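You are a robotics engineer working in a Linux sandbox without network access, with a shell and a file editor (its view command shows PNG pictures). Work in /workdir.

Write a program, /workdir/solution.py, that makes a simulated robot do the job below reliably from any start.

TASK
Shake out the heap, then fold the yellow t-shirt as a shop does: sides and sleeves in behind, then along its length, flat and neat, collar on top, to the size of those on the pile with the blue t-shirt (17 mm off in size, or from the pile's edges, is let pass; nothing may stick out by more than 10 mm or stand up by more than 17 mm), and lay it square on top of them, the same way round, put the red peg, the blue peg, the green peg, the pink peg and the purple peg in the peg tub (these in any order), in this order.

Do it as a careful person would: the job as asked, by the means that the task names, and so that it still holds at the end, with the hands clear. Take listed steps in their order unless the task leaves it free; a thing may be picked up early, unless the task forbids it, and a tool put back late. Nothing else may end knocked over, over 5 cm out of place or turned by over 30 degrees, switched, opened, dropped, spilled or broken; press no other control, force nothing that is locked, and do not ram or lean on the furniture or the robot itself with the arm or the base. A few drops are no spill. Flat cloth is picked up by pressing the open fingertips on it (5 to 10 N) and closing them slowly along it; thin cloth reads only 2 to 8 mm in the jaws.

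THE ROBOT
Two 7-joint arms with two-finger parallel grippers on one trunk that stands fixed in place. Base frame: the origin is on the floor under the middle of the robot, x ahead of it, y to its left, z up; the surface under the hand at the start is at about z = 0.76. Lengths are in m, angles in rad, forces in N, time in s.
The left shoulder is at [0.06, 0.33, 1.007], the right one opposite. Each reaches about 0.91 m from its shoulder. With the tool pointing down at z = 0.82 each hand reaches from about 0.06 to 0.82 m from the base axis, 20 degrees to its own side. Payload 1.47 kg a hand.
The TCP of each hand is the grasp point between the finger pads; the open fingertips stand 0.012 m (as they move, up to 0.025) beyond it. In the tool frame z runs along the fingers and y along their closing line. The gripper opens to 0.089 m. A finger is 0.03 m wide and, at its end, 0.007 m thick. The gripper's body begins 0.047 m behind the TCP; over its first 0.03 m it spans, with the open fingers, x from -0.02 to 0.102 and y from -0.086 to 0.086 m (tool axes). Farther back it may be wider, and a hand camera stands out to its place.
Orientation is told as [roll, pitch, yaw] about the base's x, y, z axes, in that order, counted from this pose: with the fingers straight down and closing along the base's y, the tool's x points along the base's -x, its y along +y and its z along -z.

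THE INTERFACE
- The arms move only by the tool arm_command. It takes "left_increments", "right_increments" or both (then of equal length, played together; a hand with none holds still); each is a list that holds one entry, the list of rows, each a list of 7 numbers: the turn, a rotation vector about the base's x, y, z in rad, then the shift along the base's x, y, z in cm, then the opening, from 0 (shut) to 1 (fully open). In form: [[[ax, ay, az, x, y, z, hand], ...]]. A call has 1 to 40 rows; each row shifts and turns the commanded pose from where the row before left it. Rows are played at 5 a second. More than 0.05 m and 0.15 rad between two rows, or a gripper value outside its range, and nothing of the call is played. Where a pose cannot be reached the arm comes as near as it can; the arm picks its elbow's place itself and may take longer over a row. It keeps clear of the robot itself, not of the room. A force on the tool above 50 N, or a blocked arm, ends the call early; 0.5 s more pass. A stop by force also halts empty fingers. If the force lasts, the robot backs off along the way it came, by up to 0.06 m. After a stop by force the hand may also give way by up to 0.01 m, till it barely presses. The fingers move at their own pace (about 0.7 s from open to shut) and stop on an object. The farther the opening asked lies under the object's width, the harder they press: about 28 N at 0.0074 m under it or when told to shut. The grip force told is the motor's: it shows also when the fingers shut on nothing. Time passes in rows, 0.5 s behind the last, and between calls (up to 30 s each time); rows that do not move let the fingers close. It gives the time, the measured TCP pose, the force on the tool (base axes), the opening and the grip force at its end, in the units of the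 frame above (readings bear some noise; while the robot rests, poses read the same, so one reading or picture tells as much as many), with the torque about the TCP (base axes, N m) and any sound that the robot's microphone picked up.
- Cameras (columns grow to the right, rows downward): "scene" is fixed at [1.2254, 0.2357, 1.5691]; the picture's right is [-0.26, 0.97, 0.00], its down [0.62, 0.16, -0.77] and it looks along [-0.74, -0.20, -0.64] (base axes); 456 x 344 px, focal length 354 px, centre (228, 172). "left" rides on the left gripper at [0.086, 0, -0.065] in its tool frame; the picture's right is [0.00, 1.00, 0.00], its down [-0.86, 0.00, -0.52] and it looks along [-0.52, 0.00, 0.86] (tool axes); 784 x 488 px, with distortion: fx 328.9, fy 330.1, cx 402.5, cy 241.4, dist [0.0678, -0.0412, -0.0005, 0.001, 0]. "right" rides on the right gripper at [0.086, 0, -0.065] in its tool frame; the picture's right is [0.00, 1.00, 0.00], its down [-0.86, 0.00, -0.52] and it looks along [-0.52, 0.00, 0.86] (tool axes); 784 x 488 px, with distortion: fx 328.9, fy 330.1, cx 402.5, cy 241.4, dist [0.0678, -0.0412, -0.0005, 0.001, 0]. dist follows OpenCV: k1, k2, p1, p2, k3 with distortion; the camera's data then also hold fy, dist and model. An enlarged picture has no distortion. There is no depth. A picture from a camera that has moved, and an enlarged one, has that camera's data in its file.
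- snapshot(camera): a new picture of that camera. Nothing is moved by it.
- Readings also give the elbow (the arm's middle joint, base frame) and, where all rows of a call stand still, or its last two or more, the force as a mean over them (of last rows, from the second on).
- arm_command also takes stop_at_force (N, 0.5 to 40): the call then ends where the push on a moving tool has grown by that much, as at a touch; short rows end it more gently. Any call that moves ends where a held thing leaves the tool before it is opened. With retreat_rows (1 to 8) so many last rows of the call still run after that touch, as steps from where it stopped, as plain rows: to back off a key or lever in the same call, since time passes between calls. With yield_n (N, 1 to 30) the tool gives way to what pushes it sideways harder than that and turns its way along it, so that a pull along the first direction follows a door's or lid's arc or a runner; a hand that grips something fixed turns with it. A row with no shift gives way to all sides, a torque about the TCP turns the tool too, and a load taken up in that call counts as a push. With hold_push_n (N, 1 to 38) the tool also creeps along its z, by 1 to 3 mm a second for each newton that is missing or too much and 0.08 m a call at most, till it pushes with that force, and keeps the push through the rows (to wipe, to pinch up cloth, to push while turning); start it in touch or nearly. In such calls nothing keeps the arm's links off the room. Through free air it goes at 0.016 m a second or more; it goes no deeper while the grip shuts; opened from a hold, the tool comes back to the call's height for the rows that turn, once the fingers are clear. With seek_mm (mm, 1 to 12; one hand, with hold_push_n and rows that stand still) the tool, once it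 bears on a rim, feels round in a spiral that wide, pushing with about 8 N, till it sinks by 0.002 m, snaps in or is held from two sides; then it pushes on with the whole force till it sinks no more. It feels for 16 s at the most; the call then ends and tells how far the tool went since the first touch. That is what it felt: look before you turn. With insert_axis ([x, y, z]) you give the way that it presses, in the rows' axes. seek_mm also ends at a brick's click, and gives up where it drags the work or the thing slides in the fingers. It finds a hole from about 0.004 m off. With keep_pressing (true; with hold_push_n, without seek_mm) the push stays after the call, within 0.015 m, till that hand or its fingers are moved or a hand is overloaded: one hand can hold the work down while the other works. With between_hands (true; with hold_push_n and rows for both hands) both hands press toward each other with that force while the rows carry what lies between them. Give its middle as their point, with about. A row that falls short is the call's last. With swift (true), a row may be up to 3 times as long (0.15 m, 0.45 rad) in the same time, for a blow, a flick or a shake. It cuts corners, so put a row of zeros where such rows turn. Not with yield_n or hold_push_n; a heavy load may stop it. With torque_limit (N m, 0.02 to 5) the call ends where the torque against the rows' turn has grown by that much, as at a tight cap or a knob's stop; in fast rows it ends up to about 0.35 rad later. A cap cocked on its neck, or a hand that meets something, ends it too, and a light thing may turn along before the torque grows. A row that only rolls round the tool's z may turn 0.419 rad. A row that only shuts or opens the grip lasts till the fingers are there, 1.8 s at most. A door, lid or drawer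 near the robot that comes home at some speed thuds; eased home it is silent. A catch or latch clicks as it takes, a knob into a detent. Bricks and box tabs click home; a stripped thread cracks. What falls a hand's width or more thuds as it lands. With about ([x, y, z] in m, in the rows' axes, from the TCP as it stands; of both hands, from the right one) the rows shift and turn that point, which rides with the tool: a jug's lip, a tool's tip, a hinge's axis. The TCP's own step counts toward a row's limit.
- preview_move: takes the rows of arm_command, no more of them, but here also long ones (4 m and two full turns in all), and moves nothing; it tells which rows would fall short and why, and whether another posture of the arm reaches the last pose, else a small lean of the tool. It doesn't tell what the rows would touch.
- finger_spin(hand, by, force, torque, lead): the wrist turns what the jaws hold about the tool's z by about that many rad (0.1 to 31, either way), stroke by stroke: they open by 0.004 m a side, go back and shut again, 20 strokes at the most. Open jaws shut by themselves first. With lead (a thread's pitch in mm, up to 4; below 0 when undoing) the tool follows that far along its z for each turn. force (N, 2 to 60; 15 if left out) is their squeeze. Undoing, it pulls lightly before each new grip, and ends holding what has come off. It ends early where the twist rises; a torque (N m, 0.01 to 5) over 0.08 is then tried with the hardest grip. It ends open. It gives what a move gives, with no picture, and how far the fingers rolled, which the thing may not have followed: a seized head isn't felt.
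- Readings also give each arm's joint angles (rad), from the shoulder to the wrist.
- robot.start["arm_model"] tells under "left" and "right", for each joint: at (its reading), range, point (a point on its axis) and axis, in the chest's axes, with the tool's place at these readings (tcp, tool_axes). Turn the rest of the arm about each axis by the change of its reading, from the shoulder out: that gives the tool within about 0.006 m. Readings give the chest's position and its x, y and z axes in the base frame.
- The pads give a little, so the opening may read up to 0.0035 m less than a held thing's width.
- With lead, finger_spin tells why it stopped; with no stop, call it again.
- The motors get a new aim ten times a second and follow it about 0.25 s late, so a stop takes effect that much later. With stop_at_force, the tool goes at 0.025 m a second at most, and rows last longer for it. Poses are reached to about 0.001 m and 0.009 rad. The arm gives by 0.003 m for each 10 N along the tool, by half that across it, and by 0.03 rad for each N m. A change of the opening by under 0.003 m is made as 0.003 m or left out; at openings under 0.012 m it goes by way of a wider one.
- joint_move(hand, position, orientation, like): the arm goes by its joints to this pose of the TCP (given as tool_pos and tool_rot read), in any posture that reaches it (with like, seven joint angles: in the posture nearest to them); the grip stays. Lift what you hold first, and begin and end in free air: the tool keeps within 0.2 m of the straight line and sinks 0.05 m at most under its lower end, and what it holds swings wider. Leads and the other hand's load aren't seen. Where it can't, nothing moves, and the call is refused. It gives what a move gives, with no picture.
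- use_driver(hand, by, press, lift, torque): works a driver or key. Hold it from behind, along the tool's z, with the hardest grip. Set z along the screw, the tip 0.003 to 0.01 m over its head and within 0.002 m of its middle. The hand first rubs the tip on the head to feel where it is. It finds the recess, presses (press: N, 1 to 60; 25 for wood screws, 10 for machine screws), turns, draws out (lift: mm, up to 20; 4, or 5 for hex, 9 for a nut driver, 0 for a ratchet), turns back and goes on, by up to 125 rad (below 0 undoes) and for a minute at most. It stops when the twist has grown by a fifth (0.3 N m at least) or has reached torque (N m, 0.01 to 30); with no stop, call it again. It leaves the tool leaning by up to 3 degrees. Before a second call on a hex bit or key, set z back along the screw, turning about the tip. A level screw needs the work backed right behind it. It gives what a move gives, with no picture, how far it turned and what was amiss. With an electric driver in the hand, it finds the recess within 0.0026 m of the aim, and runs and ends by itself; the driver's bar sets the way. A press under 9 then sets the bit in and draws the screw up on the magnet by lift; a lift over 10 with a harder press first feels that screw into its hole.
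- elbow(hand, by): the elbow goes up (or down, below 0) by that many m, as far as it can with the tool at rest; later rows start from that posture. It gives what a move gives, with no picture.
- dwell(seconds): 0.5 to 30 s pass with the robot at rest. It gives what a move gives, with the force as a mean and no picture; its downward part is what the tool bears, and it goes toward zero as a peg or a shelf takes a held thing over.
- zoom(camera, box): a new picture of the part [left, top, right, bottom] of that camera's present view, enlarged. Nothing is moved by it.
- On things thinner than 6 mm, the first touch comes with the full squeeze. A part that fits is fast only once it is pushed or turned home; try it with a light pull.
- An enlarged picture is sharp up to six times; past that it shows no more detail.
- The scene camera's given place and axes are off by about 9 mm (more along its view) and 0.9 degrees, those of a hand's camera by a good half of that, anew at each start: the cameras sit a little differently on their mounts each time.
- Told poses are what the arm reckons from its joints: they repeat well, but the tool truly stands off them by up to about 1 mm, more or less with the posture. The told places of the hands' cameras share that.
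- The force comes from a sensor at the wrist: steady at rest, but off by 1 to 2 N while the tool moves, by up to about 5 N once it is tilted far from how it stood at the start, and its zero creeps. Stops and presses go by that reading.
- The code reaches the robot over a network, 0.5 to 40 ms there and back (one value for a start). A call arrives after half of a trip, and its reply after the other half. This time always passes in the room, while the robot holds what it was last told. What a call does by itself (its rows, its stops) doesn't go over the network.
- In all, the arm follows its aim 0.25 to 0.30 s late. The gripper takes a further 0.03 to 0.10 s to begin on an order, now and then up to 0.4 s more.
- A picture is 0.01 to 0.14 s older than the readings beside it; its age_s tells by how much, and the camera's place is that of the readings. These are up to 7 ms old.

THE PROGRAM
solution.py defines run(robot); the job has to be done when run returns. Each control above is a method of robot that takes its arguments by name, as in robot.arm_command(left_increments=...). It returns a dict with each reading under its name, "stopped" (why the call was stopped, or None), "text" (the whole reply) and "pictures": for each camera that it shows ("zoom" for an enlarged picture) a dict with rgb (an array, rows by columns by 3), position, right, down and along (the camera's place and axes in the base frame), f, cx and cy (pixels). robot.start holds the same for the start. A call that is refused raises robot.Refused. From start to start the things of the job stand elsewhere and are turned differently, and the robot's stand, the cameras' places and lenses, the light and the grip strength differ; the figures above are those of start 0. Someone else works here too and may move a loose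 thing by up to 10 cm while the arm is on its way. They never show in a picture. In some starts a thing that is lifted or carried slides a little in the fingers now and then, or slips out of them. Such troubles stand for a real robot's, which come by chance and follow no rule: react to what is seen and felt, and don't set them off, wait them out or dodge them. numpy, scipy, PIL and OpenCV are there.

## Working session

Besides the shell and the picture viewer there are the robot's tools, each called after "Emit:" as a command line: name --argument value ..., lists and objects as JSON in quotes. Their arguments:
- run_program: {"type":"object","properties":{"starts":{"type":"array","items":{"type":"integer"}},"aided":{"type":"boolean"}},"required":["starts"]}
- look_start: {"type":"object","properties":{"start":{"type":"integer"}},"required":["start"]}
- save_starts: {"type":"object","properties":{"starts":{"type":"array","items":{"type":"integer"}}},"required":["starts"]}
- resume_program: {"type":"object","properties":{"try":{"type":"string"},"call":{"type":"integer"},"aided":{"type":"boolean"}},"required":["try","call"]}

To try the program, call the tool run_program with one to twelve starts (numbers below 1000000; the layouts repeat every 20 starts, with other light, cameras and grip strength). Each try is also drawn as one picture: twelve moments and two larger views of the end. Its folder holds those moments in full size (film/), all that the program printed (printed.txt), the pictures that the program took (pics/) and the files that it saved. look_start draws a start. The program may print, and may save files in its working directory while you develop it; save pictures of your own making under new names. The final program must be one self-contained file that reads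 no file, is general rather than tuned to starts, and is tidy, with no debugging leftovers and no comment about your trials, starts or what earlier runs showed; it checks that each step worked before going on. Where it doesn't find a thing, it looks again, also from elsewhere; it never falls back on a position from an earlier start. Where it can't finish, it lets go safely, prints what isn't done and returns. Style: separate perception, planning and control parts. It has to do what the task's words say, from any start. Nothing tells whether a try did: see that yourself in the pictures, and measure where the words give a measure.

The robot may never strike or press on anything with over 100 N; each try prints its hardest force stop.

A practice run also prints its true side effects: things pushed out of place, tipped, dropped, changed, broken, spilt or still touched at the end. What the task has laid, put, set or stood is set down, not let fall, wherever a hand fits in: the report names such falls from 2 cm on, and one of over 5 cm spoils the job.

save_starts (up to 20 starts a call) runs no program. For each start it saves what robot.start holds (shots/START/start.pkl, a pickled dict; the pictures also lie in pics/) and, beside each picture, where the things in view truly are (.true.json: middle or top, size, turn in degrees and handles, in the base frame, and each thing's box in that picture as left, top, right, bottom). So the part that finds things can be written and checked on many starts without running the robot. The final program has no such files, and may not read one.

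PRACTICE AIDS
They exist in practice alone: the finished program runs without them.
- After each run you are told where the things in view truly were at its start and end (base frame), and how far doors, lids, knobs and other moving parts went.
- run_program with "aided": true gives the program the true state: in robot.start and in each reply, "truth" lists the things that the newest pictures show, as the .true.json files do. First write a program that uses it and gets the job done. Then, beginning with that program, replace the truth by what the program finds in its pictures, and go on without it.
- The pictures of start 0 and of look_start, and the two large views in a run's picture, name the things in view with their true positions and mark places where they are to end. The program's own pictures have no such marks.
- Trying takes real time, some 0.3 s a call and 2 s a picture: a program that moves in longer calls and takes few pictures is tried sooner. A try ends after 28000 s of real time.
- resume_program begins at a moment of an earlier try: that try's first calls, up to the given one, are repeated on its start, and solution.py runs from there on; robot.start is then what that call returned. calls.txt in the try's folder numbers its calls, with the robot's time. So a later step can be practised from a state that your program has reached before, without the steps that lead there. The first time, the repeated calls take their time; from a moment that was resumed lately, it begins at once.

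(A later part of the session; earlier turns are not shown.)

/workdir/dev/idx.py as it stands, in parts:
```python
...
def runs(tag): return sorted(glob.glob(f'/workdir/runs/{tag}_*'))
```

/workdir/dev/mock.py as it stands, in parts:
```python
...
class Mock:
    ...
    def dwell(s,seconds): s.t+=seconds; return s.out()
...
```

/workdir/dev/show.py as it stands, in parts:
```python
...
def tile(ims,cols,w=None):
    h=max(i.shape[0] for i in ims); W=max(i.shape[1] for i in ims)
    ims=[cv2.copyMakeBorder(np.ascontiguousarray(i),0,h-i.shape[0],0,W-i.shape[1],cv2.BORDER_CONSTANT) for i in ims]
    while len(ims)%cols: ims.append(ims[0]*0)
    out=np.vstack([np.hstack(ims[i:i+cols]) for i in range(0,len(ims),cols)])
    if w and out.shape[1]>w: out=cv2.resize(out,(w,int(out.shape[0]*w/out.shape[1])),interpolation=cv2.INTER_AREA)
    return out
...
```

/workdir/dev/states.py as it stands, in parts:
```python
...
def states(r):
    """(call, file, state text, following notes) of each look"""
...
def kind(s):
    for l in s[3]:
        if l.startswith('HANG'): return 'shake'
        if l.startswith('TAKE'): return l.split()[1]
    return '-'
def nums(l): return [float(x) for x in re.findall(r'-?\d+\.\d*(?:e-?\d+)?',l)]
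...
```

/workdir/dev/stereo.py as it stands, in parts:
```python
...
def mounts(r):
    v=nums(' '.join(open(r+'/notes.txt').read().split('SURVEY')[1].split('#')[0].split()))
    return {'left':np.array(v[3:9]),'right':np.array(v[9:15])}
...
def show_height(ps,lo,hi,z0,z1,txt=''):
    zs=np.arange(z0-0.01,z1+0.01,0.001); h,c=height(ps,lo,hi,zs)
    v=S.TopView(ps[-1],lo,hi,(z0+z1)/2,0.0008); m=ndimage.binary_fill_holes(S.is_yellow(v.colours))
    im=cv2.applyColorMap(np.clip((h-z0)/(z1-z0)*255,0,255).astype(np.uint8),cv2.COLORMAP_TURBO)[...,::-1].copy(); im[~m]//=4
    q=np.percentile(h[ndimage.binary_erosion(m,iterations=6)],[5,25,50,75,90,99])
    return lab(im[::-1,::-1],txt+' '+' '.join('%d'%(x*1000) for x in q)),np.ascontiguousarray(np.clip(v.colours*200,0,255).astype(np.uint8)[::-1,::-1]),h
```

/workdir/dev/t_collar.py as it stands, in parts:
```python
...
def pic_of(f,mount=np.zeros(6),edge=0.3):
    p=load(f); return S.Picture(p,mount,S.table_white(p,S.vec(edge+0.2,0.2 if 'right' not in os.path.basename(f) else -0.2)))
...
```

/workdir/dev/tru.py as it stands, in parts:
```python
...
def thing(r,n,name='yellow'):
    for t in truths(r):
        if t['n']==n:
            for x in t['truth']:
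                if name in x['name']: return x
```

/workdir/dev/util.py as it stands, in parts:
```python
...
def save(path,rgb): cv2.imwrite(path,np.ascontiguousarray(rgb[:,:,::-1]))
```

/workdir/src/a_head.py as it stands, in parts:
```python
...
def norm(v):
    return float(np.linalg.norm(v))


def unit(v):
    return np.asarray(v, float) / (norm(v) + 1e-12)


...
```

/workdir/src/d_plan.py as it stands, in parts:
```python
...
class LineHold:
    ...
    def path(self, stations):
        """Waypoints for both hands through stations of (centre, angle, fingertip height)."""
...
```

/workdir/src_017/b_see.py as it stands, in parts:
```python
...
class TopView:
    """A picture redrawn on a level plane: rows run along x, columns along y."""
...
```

View /tmp/a.png

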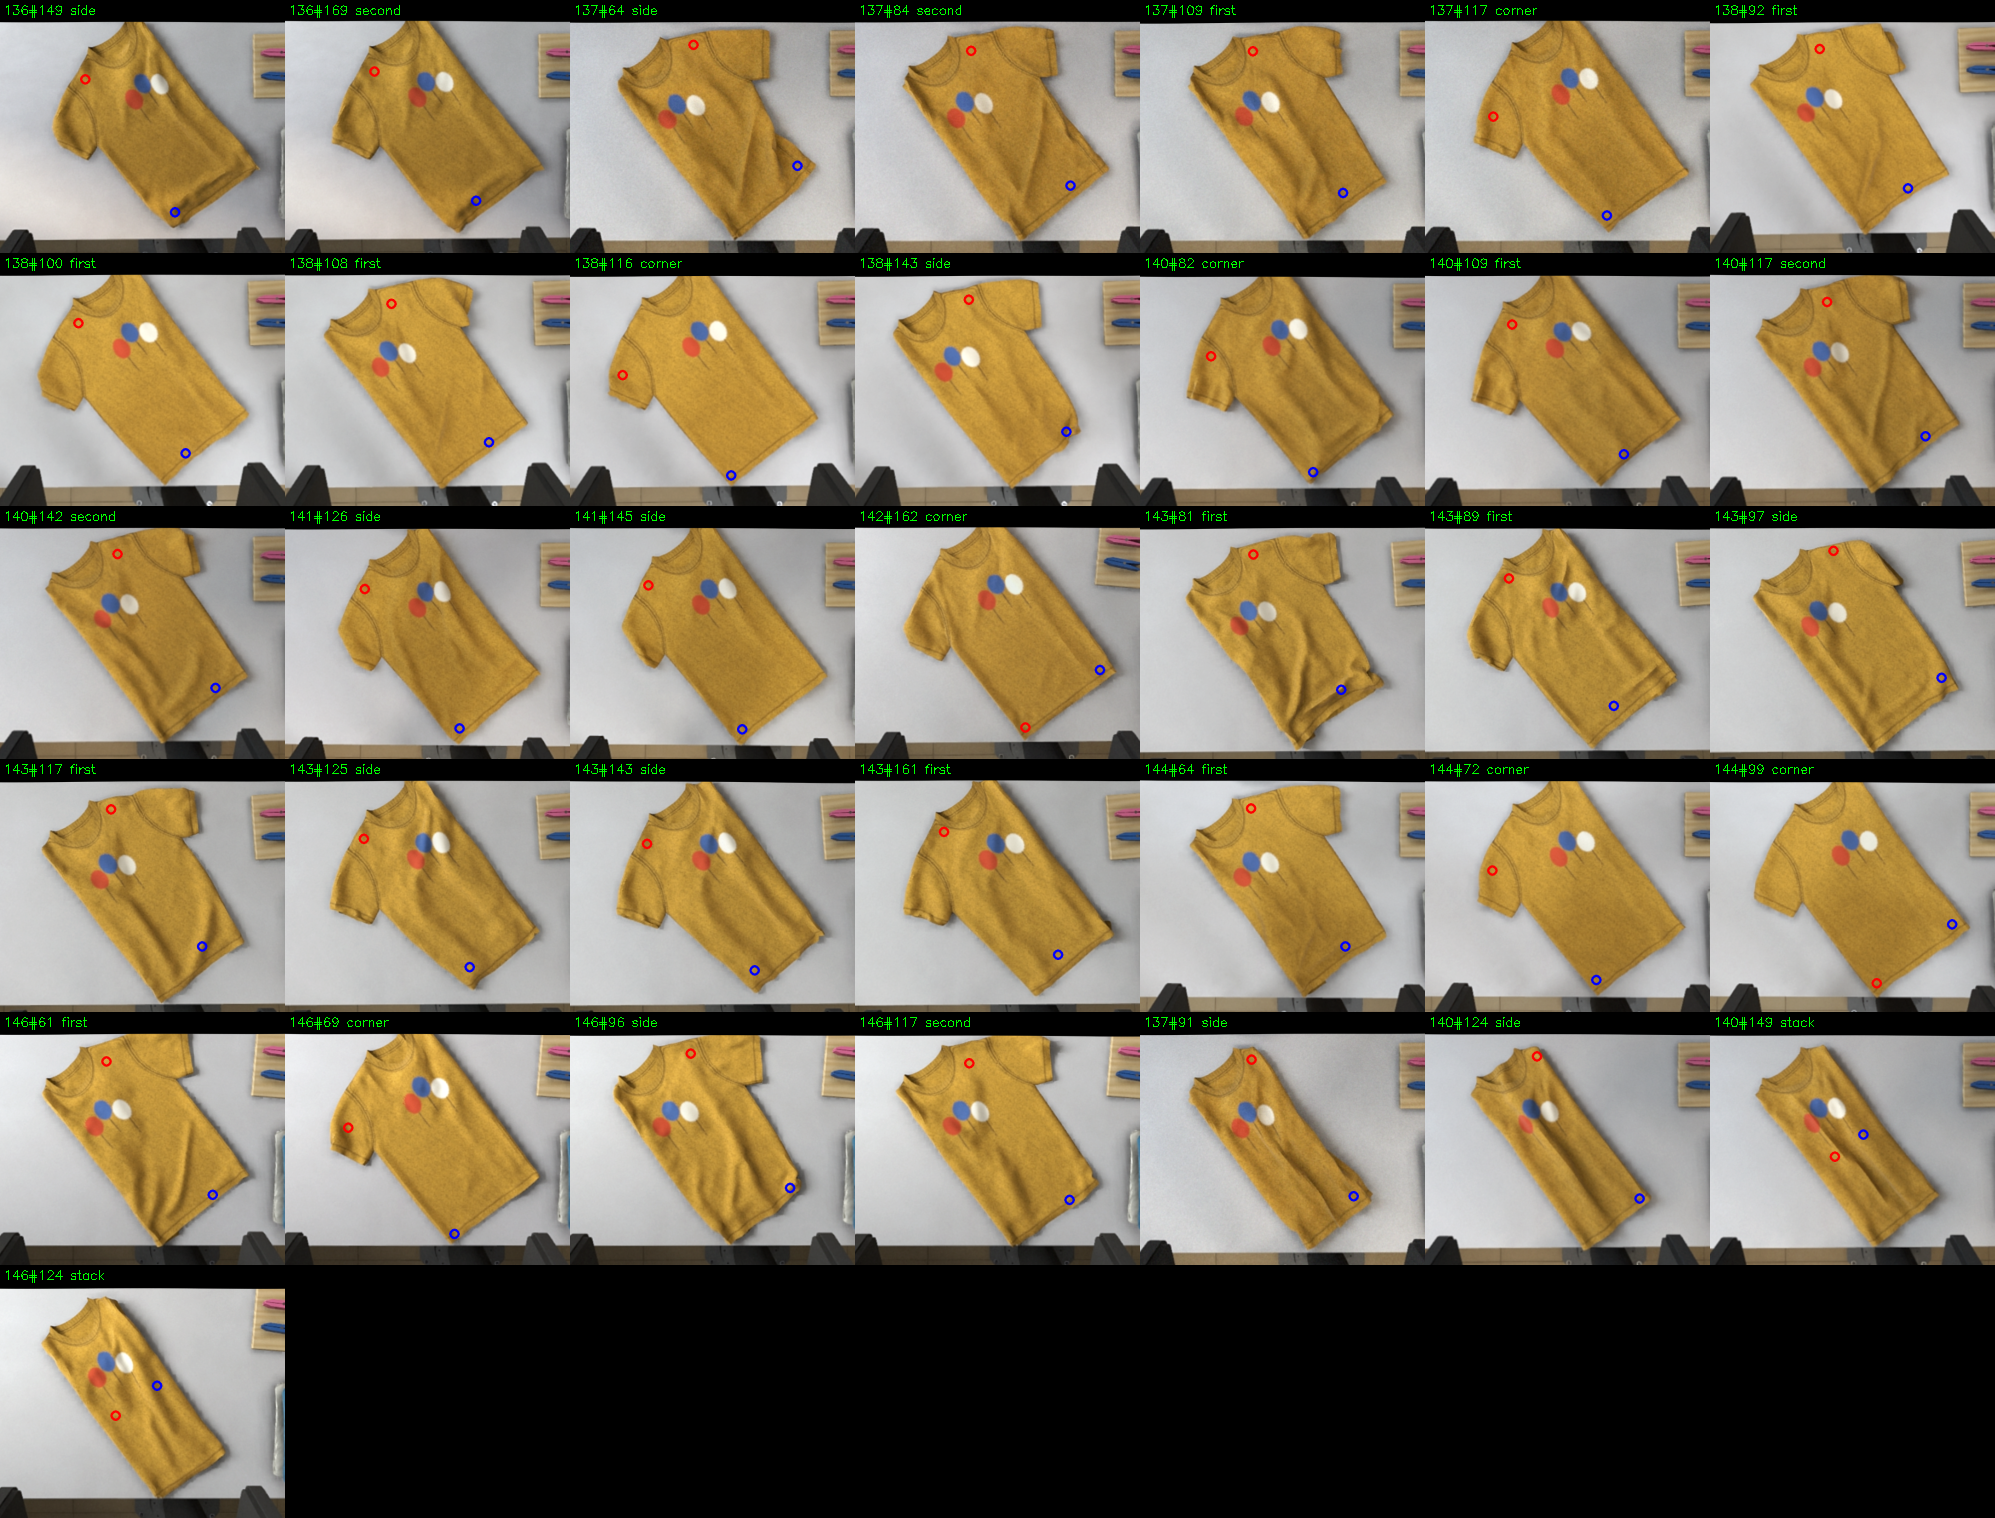

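```bash
cd /workdir; grep -E '^#(5[3-9]|6[0-9]) ' runs/018_start146/notes.txt | grep -v ' T ' | sed -E 's/q\[[^]]*\]//g' | cut -c1-230; python3 - <<'E'
import sys; sys.path.insert(0,'/workdir')
from dev.states import *
from dev.tru import *
for r in runs('018'):
    ss=states(r)
    for a,b in zip(ss,ss[1:]):
        if kind(a) in('first',) and not any('TROUBLE' in l for l in a[3]):
            t=thing(r,b[0]); oc=np.array(t['own_corners'])[:,:2]; nk=np.array(t['neck'][:2])
            tk=nums([l for l in a[3] if l.startswith('TAKE')][0])
            L=open(r+'/notes.txt').read().split('\n')
            arm=[l for l in L if '. arm' in l and a[0]<int(l.split()[0][1:])<b[0]]
            P=[np.array([[int(x) for x in m.split()] for m in re.findall(r'[lr] \[([^\]]*)\] g',l)])/1000 for l in arm]
            G=[re.findall(r'g(\d+\.\d)',l) for l in arm]
            end=P[3]; fw=1 if end[1][1]<0.07 else -1
            print(r[-3:],b[0],'fw',fw,'span %.3f'%tk[4],'tcp spans',[round(float(np.linalg.norm(p[0]-p[1])),3) for p in P[:5]],G[3],'z',P[2][:,2],'end',end[:,:2].ravel(),'warn',sum('!' in l and a[0]<int(l.split()[0][1:])<b[0] for l in L if l))
E
```

```text
#53 [111s r1017] STATE 0 area 0.1129 neck 0.0021 0.0493 up True [(-1, np.True_, 0.001)] hem False
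#54 [117s r1026]    . arm l [521 363 791] g40.0 F[0.2, 0.0, -0.3]  r [520  -4 792] g40.4 F[-0.4, 0.1, 0.1] 
#55 [120s r1045]    . arm l [540 364 787] g4.4 F[-1.3, -0.1, 6.9]  r [538  -2 787] g4.0 F[-1.2, -0.5, 5.8] 
#55 [120s r1045] TAKE first fold [0.5399 0.3635] [ 0.5383 -0.002 ] span 0.3656 gaps 0.0044 0.004
#56 [124s r1072]    . arm l [ 797  118 1127] g4.4 F[0.4, 0.7, -0.4]  r [ 520 -109 1131] g4.0 F[-0.2, -0.2, 0.0] 
#57 [126s r1078]    . arm l [ 798  116 1129] g4.4 F[0.3, -0.1, -0.6]  r [ 520 -107 1134] g4.0 F[-0.4, 0.0, -0.3] 
#58 [130s r1105]    . arm l [619 368 794] g4.4 F[0.3, 0.2, -0.1]  r [328 148 794] g4.0 F[-0.2, 0.1, 0.5] 
#59 [132s r1113]    . arm l [612 378 854] g30.4 F[0.0, 0.0, -0.9]  r [321 158 854] g29.6 F[-0.3, -0.5, 0.1] 
#60 [135s r1116]    . arm l [ 473  184 1178] g88.8 F[0.4, 0.4, -0.3]  r [ 400 -220 1160] g88.8 F[-0.6, 0.1, 0.3] 
#61 [135s r1118] STATE 1 area 0.1101 neck 0.0013 0.0493 up True [(1, np.True_, 0.0009)] hem False
#61 [135s r1118]    half True 0.0009 length 0.4322 folds [0.0775 0.0895] waver 0.0033
#62 [139s r1122]    . arm l [721 254 790] g40.4 F[0.1, -0.1, -0.9]  r [432  21 790] g40.4 F[-0.4, -0.3, -0.1] 
#63 [142s r1140]    . arm l [712 267 787] g4.8 F[0.9, -1.2, 6.4]  r [422  36 788] g4.4 F[0.4, -1.2, 6.5] 
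#63 [142s r1140] TAKE first fold [0.7121 0.2672] [0.4224 0.0355] span 0.3709 gaps 0.0048 0.0044
#64 [145s r1159]    . arm l [ 562  447 1129] g4.4 F[0.0, -0.1, -0.9]  r [ 268  220 1131] g4.4 F[0.6, -0.1, -0.2] 
#65 [147s r1165]    . arm l [ 565  446 1136] g4.4 F[-0.1, 0.0, -0.7]  r [ 266  222 1135] g4.4 F[-0.6, -0.2, -0.2] 
#66 [152s r1195]    . arm l [756 191 793] g4.4 F[-0.2, 0.2, 0.2]  r [460 -34 794] g4.4 F[-0.4, -0.3, 1.3] 
#67 [154s r1206]    . arm l [760 181 852] g30.0 F[-0.1, 0.2, -0.4]  r [468 -44 853] g30.0 F[-0.5, -0.2, -0.1] 
#68 [158s r1209]    . arm l [ 474  185 1180] g88.8 F[0.1, 0.4, -0.2]  r [ 400 -219 1160] g88.8 F[-0.6, 0.0, 0.3] 
#69 [158s r1211] STATE 1 area 0.1113 neck 0.0052 0.0523 up False [] hem False
136 149 fw -1 span 0.355 tcp spans [0.355, 0.355, 0.357, 0.357, 0.353] ['4.1', '4.3'] z [1.132 1.13 ] end [0.562 0.437 0.277 0.222] warn 0
136 169 fw -1 span 0.366 tcp spans [0.368, 0.367, 0.367, 0.37, 0.365] ['4.1', '6.0'] z [1.131 1.13 ] end [0.568 0.441 0.272 0.219] warn 0
137 64 fw 1 span 0.360 tcp spans [0.362, 0.36, 0.352, 0.351, 0.359] ['4.1', '4.1'] z [1.126 1.131] end [ 0.8    0.111  0.527 -0.11 ] warn 0
137 84 fw 1 span 0.366 tcp spans [0.368, 0.365, 0.358, 0.356, 0.365] ['4.1', '4.1'] z [1.126 1.13 ] end [ 0.801  0.113  0.524 -0.111] warn 0
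137 109 fw 1 span 0.364 tcp spans [0.364, 0.364, 0.355, 0.354, 0.363] ['4.1', '3.6'] z [1.126 1.13 ] end [ 0.801  0.113  0.526 -0.11 ] warn 0
137 117 fw -1 span 0.365 tcp spans [0.367, 0.365, 0.367, 0.366, 0.365] ['4.1', '3.6'] z [1.13 1.13] end [0.566 0.44  0.274 0.219] warn 0
138 92 fw 1 span 0.361 tcp spans [0.363, 0.361, 0.353, 0.353, 0.362] ['4.8', '4.8'] z [1.128 1.131] end [ 0.799  0.133  0.524 -0.088] warn 0
138 100 fw -1 span 0.358 tcp spans [0.359, 0.358, 0.361, 0.362, 0.357] ['4.1', '4.4'] z [1.129 1.13 ] end [0.562 0.46  0.274 0.241] warn 0
138 108 fw 1 span 0.366 tcp spans [0.367, 0.367, 0.358, 0.359, 0.366] ['4.4', '4.4'] z [1.124 1.131] end [ 0.802  0.134  0.522 -0.09 ] warn 0
138 116 fw -1 span 0.368 tcp spans [0.369, 0.368, 0.372, 0.372, 0.367] ['4.4', '4.4'] z [1.127 1.131] end [0.565 0.465 0.27  0.239] warn 0
138 143 fw 1 span 0.369 tcp spans [0.371, 0.369, 0.362, 0.361, 0.369] ['4.8', '3.6'] z [1.128 1.13 ] end [ 0.801  0.135  0.52  -0.091] warn 0
140 82 fw -1 span 0.356 tcp spans [0.358, 0.357, 0.359, 0.357, 0.355] ['4.8', '4.8'] z [1.13 1.13] end [0.56  0.437 0.276 0.221] warn 1
140 109 fw -1 span 0.372 tcp spans [0.372, 0.371, 0.371, 0.373, 0.372] ['3.8', '4.5'] z [1.131 1.13 ] end [0.567 0.443 0.27  0.217] warn 0
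140 117 fw 1 span 0.372 tcp spans [0.372, 0.372, 0.365, 0.362, 0.372] ['4.5', '3.8'] z [1.126 1.131] end [ 0.802  0.114  0.52  -0.113] warn 0
140 142 fw 1 span 0.376 tcp spans [0.378, 0.375, 0.367, 0.367, 0.375] ['4.8', '4.5'] z [1.125 1.131] end [ 0.803  0.116  0.517 -0.114] warn 0
141 126 fw -1 span 0.350 tcp spans [0.352, 0.35, 0.352, 0.353, 0.35] ['4.1', '4.4'] z [1.131 1.13 ] end [0.559 0.436 0.277 0.223] warn 0
141 145 fw -1 span 0.371 tcp spans [0.373, 0.371, 0.371, 0.373, 0.371] ['4.1', '4.8'] z [1.131 1.131] end [0.567 0.442 0.269 0.218] warn 0
142 162 fw -1 span 0.372 tcp spans [0.372, 0.372, 0.373, 0.373, 0.37] ['3.9', '3.9'] z [1.131 1.13 ] end [0.569 0.442 0.272 0.217] warn 0
143 81 fw 1 span 0.343 tcp spans [0.344, 0.344, 0.335, 0.334, 0.342] ['4.4', '4.0'] z [1.127 1.13 ] end [ 0.794  0.116  0.534 -0.094] warn 0
143 89 fw -1 span 0.350 tcp spans [0.35, 0.351, 0.353, 0.353, 0.35] ['4.4', '4.4'] z [1.128 1.131] end [0.56  0.445 0.279 0.232] warn 0
143 97 fw 1 span 0.359 tcp spans [0.361, 0.359, 0.349, 0.351, 0.36] ['4.4', '4.8'] z [1.125 1.13 ] end [ 0.8    0.121  0.527 -0.1  ] warn 0
143 117 fw 1 span 0.364 tcp spans [0.366, 0.364, 0.356, 0.356, 0.363] ['4.4', '4.8'] z [1.126 1.131] end [ 0.802  0.122  0.525 -0.101] warn 0
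143 125 fw -1 span 0.358 tcp spans [0.358, 0.358, 0.36, 0.36, 0.357] ['4.4', '4.0'] z [1.129 1.131] end [0.563 0.449 0.277 0.23 ] warn 0
143 143 fw -1 span 0.366 tcp spans [0.367, 0.366, 0.368, 0.368, 0.366] ['4.0', '4.4'] z [1.131 1.13 ] end [0.567 0.45  0.274 0.227] warn 0
143 161 fw -1 span 0.365 tcp spans [0.366, 0.365, 0.367, 0.366, 0.365] ['4.4', '4.4'] z [1.13 1.13] end [0.566 0.45  0.274 0.229] warn 0
144 64 fw 1 span 0.359 tcp spans [0.362, 0.359, 0.35, 0.35, 0.358] ['3.5', '3.5'] z [1.127 1.13 ] end [ 0.797  0.115  0.525 -0.106] warn 0
144 72 fw -1 span 0.363 tcp spans [0.364, 0.363, 0.365, 0.363, 0.363] ['4.1', '4.1'] z [1.131 1.13 ] end [0.564 0.442 0.274 0.223] warn 0
144 99 fw -1 span 0.367 tcp spans [0.368, 0.367, 0.367, 0.37, 0.366] ['4.1', '4.3'] z [1.132 1.13 ] end [0.565 0.445 0.27  0.222] warn 0
146 61 fw 1 span 0.366 tcp spans [0.367, 0.366, 0.358, 0.356, 0.365] ['4.4', '4.0'] z [1.127 1.131] end [ 0.798  0.116  0.52  -0.107] warn 0
146 69 fw -1 span 0.371 tcp spans [0.371, 0.371, 0.371, 0.374, 0.372] ['4.4', '4.4'] z [1.129 1.131] end [0.565 0.446 0.266 0.222] warn 0
146 96 fw 1 span 0.364 tcp spans [0.365, 0.364, 0.355, 0.356, 0.363] ['3.6', '4.0'] z [1.127 1.131] end [ 0.798  0.117  0.521 -0.107] warn 0
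146 117 fw 1 span 0.369 tcp spans [0.37, 0.369, 0.36, 0.361, 0.368] ['4.8', '4.4'] z [1.126 1.13 ] end [ 0.8    0.118  0.519 -0.108] warn 1
```

```bash
cd /workdir; cp solution.py solution_018.py; cp -r src src_018; cat > solution.py <<'E'
import time
def run(robot):
    t=time.time(); print('begin',t%10000)
    robot.dwell(seconds=3)
    print('end',time.time()%10000)
E
```

```text
(no output)
```

Emit:
run_program --starts '[0]' --aided true

```text
start 0: the program ran to its end; ended at 4 s after 1 calls; force stops 0; side effects: none; picture: runs/019_start0/film.png
truly, at the start (base frame, m): yellow t-shirt middle [0.507, 0.421, 0.792], its own corners (two of the hem, then the upper outer ends) [[0.586, 0.425, 0.761], [0.514, 0.417, 0.761], [0.457, 0.519, 0.761], [0.562, 0.344, 0.761]], the middle of its top edge [0.422, 0.444, 0.765], 20% lying open; red peg middle [0.628, -0.219, 0.774], turned 93.0 degrees; peg tub top [0.677, -0.352, 0.764], turned -91.0 degrees; blue peg middle [0.653, -0.111, 0.774], turned 86.0 degrees; green peg middle [0.678, -0.219, 0.774], turned 92.0 degrees; pink peg middle [0.703, -0.111, 0.774], turned 88.0 degrees; purple peg middle [0.728, -0.219, 0.774], turned 94.0 degrees; folded blue t-shirt middle [0.455, -0.226, 0.791], turned -89.0 degrees; folded white t-shirt middle [0.465, -0.222, 0.77], turned -91.0 degrees; little wooden board middle [0.678, -0.165, 0.764], turned 0.0 degrees; lid middle [0.65, -0.505, 0.997], turned 90.0 degrees; peg tub middle [0.677, -0.352, 0.785], turned -91.0 degrees; orange flask middle [0.65, -0.505, 0.884], turned 90.0 degrees
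truly, at the end (base frame, m): yellow t-shirt middle [0.507, 0.421, 0.792], its own corners (two of the hem, then the upper outer ends) [[0.586, 0.425, 0.761], [0.514, 0.417, 0.761], [0.457, 0.519, 0.761], [0.562, 0.344, 0.761]], the middle of its top edge [0.422, 0.444, 0.765], 20% lying open; red peg middle [0.628, -0.219, 0.774], turned 93.0 degrees; peg tub top [0.677, -0.352, 0.764], turned -91.0 degrees; blue peg middle [0.653, -0.111, 0.774], turned 86.0 degrees; green peg middle [0.678, -0.219, 0.774], turned 92.0 degrees; pink peg middle [0.703, -0.111, 0.774], turned 88.0 degrees; purple peg middle [0.728, -0.219, 0.774], turned 94.0 degrees; folded blue t-shirt middle [0.455, -0.226, 0.791], turned -89.0 degrees; folded white t-shirt middle [0.465, -0.222, 0.77], turned -91.0 degrees; little wooden board middle [0.678, -0.165, 0.764], turned 0.0 degrees; lid middle [0.65, -0.505, 0.997], turned 90.0 degrees; peg tub middle [0.677, -0.352, 0.785], turned -91.0 degrees; orange flask middle [0.65, -0.505, 0.884], turned 90.0 degrees
begin 7833.691823244095
end 7837.1369042396545
```

Emit:
run_program --starts '[1]' --aided true

```text
start 1: the program ran to its end; ended at 4 s after 1 calls; force stops 0; side effects: none; picture: runs/020_start1/film.png
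truly, at the start (base frame, m): yellow t-shirt middle [0.513, 0.439, 0.792], its own corners (two of the hem, then the upper outer ends) [[0.434, 0.435, 0.761], [0.506, 0.443, 0.761], [0.562, 0.341, 0.761], [0.458, 0.516, 0.761]], the middle of its top edge [0.597, 0.416, 0.765], 20% lying open; red peg middle [0.628, -0.219, 0.774], turned 93.0 degrees; peg tub top [0.687, -0.385, 0.764], turned -86.0 degrees; blue peg middle [0.653, -0.111, 0.774], turned 86.0 degrees; green peg middle [0.678, -0.219, 0.774], turned 92.0 degrees; pink peg middle [0.703, -0.111, 0.774], turned 88.0 degrees; purple peg middle [0.728, -0.219, 0.774], turned 94.0 degrees; lid middle [0.65, -0.505, 0.997], turned 90.0 degrees; lid middle [0.68, -0.635, 0.985], turned 90.0 degrees; orange flask middle [0.65, -0.505, 0.884], turned 90.0 degrees; drinking bottle middle [0.68, -0.635, 0.876], turned 90.0 degrees; folded blue t-shirt middle [0.444, -0.214, 0.791], turned -91.0 degrees; folded white t-shirt middle [0.454, -0.213, 0.77], turned -94.0 degrees
truly, at the end (base frame, m): yellow t-shirt middle [0.513, 0.439, 0.792], its own corners (two of the hem, then the upper outer ends) [[0.434, 0.435, 0.761], [0.506, 0.443, 0.761], [0.562, 0.341, 0.761], [0.458, 0.516, 0.761]], the middle of its top edge [0.597, 0.416, 0.765], 20% lying open; red peg middle [0.628, -0.219, 0.774], turned 93.0 degrees; peg tub top [0.687, -0.385, 0.764], turned -86.0 degrees; blue peg middle [0.653, -0.111, 0.774], turned 86.0 degrees; green peg middle [0.678, -0.219, 0.774], turned 92.0 degrees; pink peg middle [0.703, -0.111, 0.774], turned 88.0 degrees; purple peg middle [0.728, -0.219, 0.774], turned 94.0 degrees; lid middle [0.65, -0.505, 0.997], turned 90.0 degrees; lid middle [0.68, -0.635, 0.985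], turned 90.0 degrees; orange flask middle [0.65, -0.505, 0.884], turned 90.0 degrees; drinking bottle middle [0.68, -0.635, 0.876], turned 90.0 degrees; folded blue t-shirt middle [0.444, -0.214, 0.791], turned -91.0 degrees; folded white t-shirt middle [0.454, -0.213, 0.77], turned -94.0 degrees
begin 7903.563745498657
end 7907.167410850525
```

```bash
cd /workdir; ls -d runs/019* runs/020*; cat runs/019*/printed.txt runs/020*/printed.txt
```

```text
runs/019_start0
runs/020_start1
begin 7833.691823244095
end 7837.1369042396545
begin 7903.563745498657
end 7907.167410850525
```

```bash
cd /workdir; cp solution_018.py solution.py; python3 - <<'E'
import sys; sys.path.insert(0,'/workdir')
from dev.states import *
rows=[]
for r in runs('018'):
    L=open(r+'/notes.txt').read().split('\n')
    for i,l in enumerate(L):
        if 'TAKE' in l:
            k=l.split('TAKE')[1].split()[0]; tk=nums(l.split('TAKE')[1])
            arm=[x for x in L[i+1:i+6] if '. arm' in x][:3]
            F=[[eval(m) for m in re.findall(r'F(\[[^\]]*\])',x)] for x in arm]
            P=[np.array([[int(x) for x in m.split()] for m in re.findall(r'[lr] \[([^\]]*)\] g',x)])/1000 for x in arm]
            G=[re.findall(r'g(\d+\.\d)',x) for x in arm]
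            T=[]
            for f,p in zip(F,P):
                u=S.unit(p[0]-p[1]); T.append(round(float((np.array(f[1])-f[0])@u/2),1))
            rows.append((k,round(tk[4],3),T,G[0],G[-1]))
for k in ('side','first','stack','hem'):
    print(k); 
    for x in sorted([x for x in rows if x[0]==k],key=lambda x:x[1]): print('  ',x[1],x[2],*x[3],'->',*x[4],end=' |')
    print()
E
for r in runs/018_*; do grep -E 'SURVEY|HANG|length' $r/notes.txt | head -3 | cut -c1-30 | tr '\n' ' '; tail -1 $r/notes.txt | cut -c1-22; done
```

```text
side
   0.289 [0.2, 0.1, 0.3] 4.4 3.6 -> 4.4 3.6 |   0.294 [0.2, 0.2, 0.2] 4.0 6.8 -> 4.0 6.8 |   0.298 [1.5, 1.2, 1.2] 4.1 8.8 -> 4.1 8.4 |   0.304 [0.7, 0.8, 0.4] 3.2 6.9 -> 3.2 6.9 |   0.31 [0.4, 0.1, 0.1] 4.4 4.8 -> 4.4 4.8 |   0.313 [1.2, 1.1, 1.3] 4.1 4.3 -> 4.1 4.3 |   0.318 [0.4, 0.3, 0.2] 4.0 4.0 -> 4.0 4.0 |   0.318 [2.5, 2.9, 3.0] 6.9 3.6 -> 6.9 3.6 |   0.323 [0.6, 0.8, 1.0] 4.3 4.3 -> 4.3 4.3 |   0.324 [0.6, 0.4, 0.4] 4.4 6.5 -> 4.4 6.5 |   0.33 [0.9, 1.0, 0.3] 4.5 5.1 -> 4.5 5.1 |   0.333 [1.2, 1.4, 1.2] 4.4 4.4 -> 4.4 4.4 |   0.336 [1.1, 0.9, 0.6] 3.7 3.7 -> 3.7 3.7 |   0.338 [0.3, 0.4, 0.0] 4.5 4.5 -> 4.5 4.5 |   0.343 [0.8, 0.7, 0.5] 3.6 6.0 -> 3.6 6.0 |   0.347 [0.7, 0.6, 0.5] 4.1 4.3 -> 4.1 4.3 |   0.349 [0.4, 0.3, 0.3] 4.0 6.0 -> 4.0 6.0 |   0.349 [0.4, 0.2, 0.1] 4.3 4.1 -> 4.3 4.1 |   0.351 [0.2, 0.0, -0.1] 4.4 6.0 -> 4.4 6.0 |   0.352 [0.2, 0.0, 0.2] 4.0 4.3 -> 4.0 4.3 |   0.353 [0.1, 0.3, 0.3] 3.6 4.1 -> 4.1 4.1 |   0.354 [0.4, 0.5, 0.3] 3.9 3.7 -> 3.9 3.7 |   0.355 [0.1, 0.3, 0.1] 4.1 4.1 -> 4.1 4.1 |   0.357 [0.4, 0.3, 0.3] 4.8 3.6 -> 4.8 3.6 |   0.361 [0.6, 0.1, 0.2] 4.4 6.4 -> 4.4 6.4 |   0.361 [-0.1, 0.1, 0.2] 4.4 3.6 -> 4.4 3.6 |   0.362 [0.6, 0.3, 0.2] 4.1 4.1 -> 4.1 4.1 |   0.362 [0.2, 0.7, 0.4] 4.4 4.0 -> 4.4 4.0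 |   0.362 [0.1, 0.3, 0.1] 4.4 6.4 -> 4.4 6.0 |   0.363 [0.1, 0.1, -0.1] 4.0 4.0 -> 4.0 4.0 |   0.366 [0.0, -0.1, -0.0] 4.4 4.8 -> 4.4 4.8 |   0.368 [0.2, 0.4, 0.5] 3.7 2.8 -> 3.7 2.8 |   0.369 [0.3, 0.3, 0.5] 4.3 3.6 -> 4.3 3.6 |   0.369 [0.3, 0.4, 0.2] 4.1 4.3 -> 4.1 4.3 |   0.369 [0.0, 0.1, 0.2] 4.0 4.8 -> 4.0 4.8 |   0.37 [0.1, 0.2, 0.3] 4.1 4.3 -> 4.1 4.3 |   0.371 [0.3, 0.4, 0.5] 6.0 6.9 -> 6.0 6.9 |   0.371 [0.1, 0.2, 0.1] 4.1 3.6 -> 4.1 3.6 |   0.374 [-0.1, -0.2, -0.1] 4.4 4.4 -> 4.4 4.4 |   0.375 [0.1, 0.1, 0.1] 4.8 4.5 -> 4.8 4.5 |   0.376 [0.3, 0.3, 0.5] 3.6 4.1 -> 3.6 4.1 |   0.381 [0.1, 0.3, 0.1] 3.2 4.4 -> 3.2 4.4 |   0.382 [0.2, 0.0, 0.1] 4.8 6.1 -> 4.8 6.1 |
first
   0.343 [0.7, 0.5, -0.2] 4.4 4.0 -> 4.4 4.4 |   0.35 [0.1, 0.3, 0.3] 4.1 4.4 -> 4.1 4.4 |   0.35 [-0.0, 0.1, -0.0] 4.4 4.4 -> 4.4 4.4 |   0.355 [-0.1, -0.0, 0.2] 4.1 4.3 -> 4.1 4.3 |   0.356 [0.1, 0.3, 0.1] 4.8 4.8 -> 4.8 4.8 |   0.358 [0.2, 0.2, 0.1] 4.1 4.4 -> 4.1 4.4 |   0.358 [-0.3, 0.1, 0.1] 4.4 4.0 -> 4.4 4.0 |   0.359 [0.5, 0.2, 0.3] 4.4 4.8 -> 4.4 4.8 |   0.359 [0.0, 0.2, 0.1] 3.5 3.5 -> 3.5 3.5 |   0.36 [0.1, 0.3, -0.0] 4.1 4.1 -> 4.1 4.1 |   0.361 [0.2, 0.0, 0.1] 4.8 4.8 -> 4.8 4.8 |   0.363 [-0.1, 0.2, 0.3] 4.1 4.1 -> 4.3 4.1 |   0.364 [0.2, -0.1, -0.2] 4.1 3.6 -> 3.6 3.6 |   0.364 [0.4, 0.4, 0.4] 4.4 4.8 -> 4.4 4.8 |   0.364 [0.7, 0.5, -0.0] 4.8 4.4 -> 4.8 4.4 |   0.364 [-0.2, -0.3, -0.0] 3.6 4.0 -> 3.6 4.0 |   0.365 [0.0, -0.1, -0.2] 4.1 3.6 -> 4.1 3.6 |   0.365 [-0.0, 0.1, -0.1] 4.4 4.4 -> 4.4 4.4 |   0.366 [0.2, -0.1, -0.2] 4.1 6.0 -> 4.1 6.0 |   0.366 [0.2, -0.1, -0.1] 4.1 4.1 -> 4.1 4.1 |   0.366 [0.6, 0.3, 0.3] 4.4 4.4 -> 4.4 4.8 |   0.366 [0.0, -0.2, -0.1] 4.0 4.4 -> 4.0 4.8 |   0.366 [-0.5, -0.2, -0.2] 4.4 4.0 -> 4.4 4.0 |   0.367 [-0.1, -0.3, -0.4] 4.1 4.3 -> 4.1 4.3 |   0.368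 [0.2, 0.2, 0.1] 4.4 4.4 -> 4.4 4.8 |   0.369 [0.3, 0.3, 0.3] 4.8 3.6 -> 4.8 3.6 |   0.369 [0.5, 0.4, 0.2] 4.8 4.1 -> 4.8 4.1 |   0.369 [-0.2, -0.4, -0.6] 4.8 4.4 -> 4.8 4.4 |   0.371 [0.2, 0.1, 0.2] 4.1 4.8 -> 4.1 4.8 |   0.371 [0.2, -0.3, -0.2] 4.4 4.4 -> 4.4 4.4 |   0.372 [0.3, 0.1, 0.1] 3.8 4.5 -> 3.8 4.5 |   0.372 [0.5, 0.2, 0.1] 4.5 3.8 -> 4.5 3.8 |   0.372 [0.7, 0.6, 0.5] 3.9 3.9 -> 4.4 3.9 |   0.376 [0.3, 0.2, 0.2] 4.8 4.5 -> 4.8 4.5 |
stack
   0.078 [-0.4, -0.0] 6.7 7.0 -> 6.7 7.0 |   0.111 [-0.0, 0.0] 7.2 6.8 -> 7.6 6.8 |
hem
   0.205 [0.4, 0.5, 0.1] 4.3 6.8 -> 4.3 6.8 |   0.206 [0.2, 0.2, 0.0] 3.2 6.8 -> 3.2 6.8 |   0.235 [0.4, 0.4, 0.2] 4.3 3.2 -> 4.3 3.2 |   0.247 [0.2, -0.1, 0.3] 4.1 4.1 -> 4.1 4.1 |   0.262 [0.6, 0.6, 0.3] 3.7 4.4 -> 3.7 4.4 |   0.264 [-0.2, -0.4, -0.1] 4.8 3.6 -> 4.8 3.6 |   0.264 [0.2, 0.4, -0.0] 4.4 4.8 -> 4.4 4.8 |   0.267 [0.6, 0.6, 0.3] 4.4 4.8 -> 4.4 4.8 |   0.271 [0.4, 0.4, 0.1] 3.5 4.8 -> 3.5 4.8 |
#18 [19s r48] SURVEY 0.302 -0. #24 [25s r65] HANG [0.4538 0.5 #37 [56s r482] length 0.3808 0 #149 [448s r3310]    .
#20 [22s r60] SURVEY 0.304 -0. #26 [28s r77] HANG [0.4542 0.5 #39 [61s r519] length 0.3775 0 #175 [438s r3070]    .
#19 [20s r59] SURVEY 0.304 -0. #25 [27s r76] HANG [0.4549 0.5 #38 [60s r523] length 0.3817 0 #171 [464s r3186]    !
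#19 [20s r54] SURVEY 0.302 -0. #25 [26s r71] HANG [0.454 0.51 #38 [63s r567] length 0.3808 0 #160 [456s r3281]    .
#19 [19s r54] SURVEY 0.302 -0. #25 [26s r72] HANG [0.5678 0.3 #38 [58s r507] length 0.3945 0 #179 [446s r3532]    !
#18 [20s r60] SURVEY 0.302 -0. #24 [26s r76] HANG [0.5689 0.3 #37 [62s r575] length 0.386 0. #172 [446s r3132]    .
#20 [21s r54] SURVEY 0.302 -0. #26 [28s r72] HANG [0.4537 0.5 #39 [60s r494] length 0.3844 0 #155 [438s r3129]    !
#18 [19s r52] SURVEY 0.304 -0. #24 [25s r67] HANG [0.568  0.3 #37 [58s r511] length 0.3854 0 #170 [459s r3303]    .
#18 [19s r53] SURVEY 0.304 -0. #24 [26s r70] HANG [0.4548 0.5 #37 [62s r610] length 0.3829 0 #168 [451s r3096]    .
#19 [20s r54] SURVEY 0.302 -0. #25 [27s r72] HANG [0.4557 0.5 #38 [60s r573] length 0.3811 0 #163 [441s r3159]    .
#19 [21s r61] SURVEY 0.3 -0.03 #25 [28s r78] HANG [0.5661 0.3 #38 [59s r471] length 0.382 0. #165 [489s r3384]    !
#18 [19s r57] SURVEY 0.3 -0.03 #24 [26s r73] HANG [0.4544 0.5 #37 [61s r520] length 0.386 0. #155 [378s r2638]    .
```

```bash
cd /workdir; rm -f /tmp/a.png; python3 - <<'E'
import sys; sys.path.insert(0,'/workdir')
from dev.stereo import *
ims=[]
for r,fs in (('140',['187_right','185_left']),('146',['158_right','156_left'])):
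    R=f'/workdir/runs/018_start{r}'; m=mounts(R)
    ps=[pic_of(f'{R}/pics/{f}.png',m[f.split('_')[1]]) for f in fs]; c=np.array((0.53,0.2))
    a,b,h=show_height(ps,c-0.24,c+0.24,0.76,0.79,r); ims+=[a,b]
    v=S.TopView(ps[0],c-0.24,c+0.24,0.772,0.0008); ims.append(np.clip(v.colours*200,0,255).astype(np.uint8)[::-1,::-1])
save('/tmp/a.png',tile(ims,3))
E
```

```text
(no output)
```

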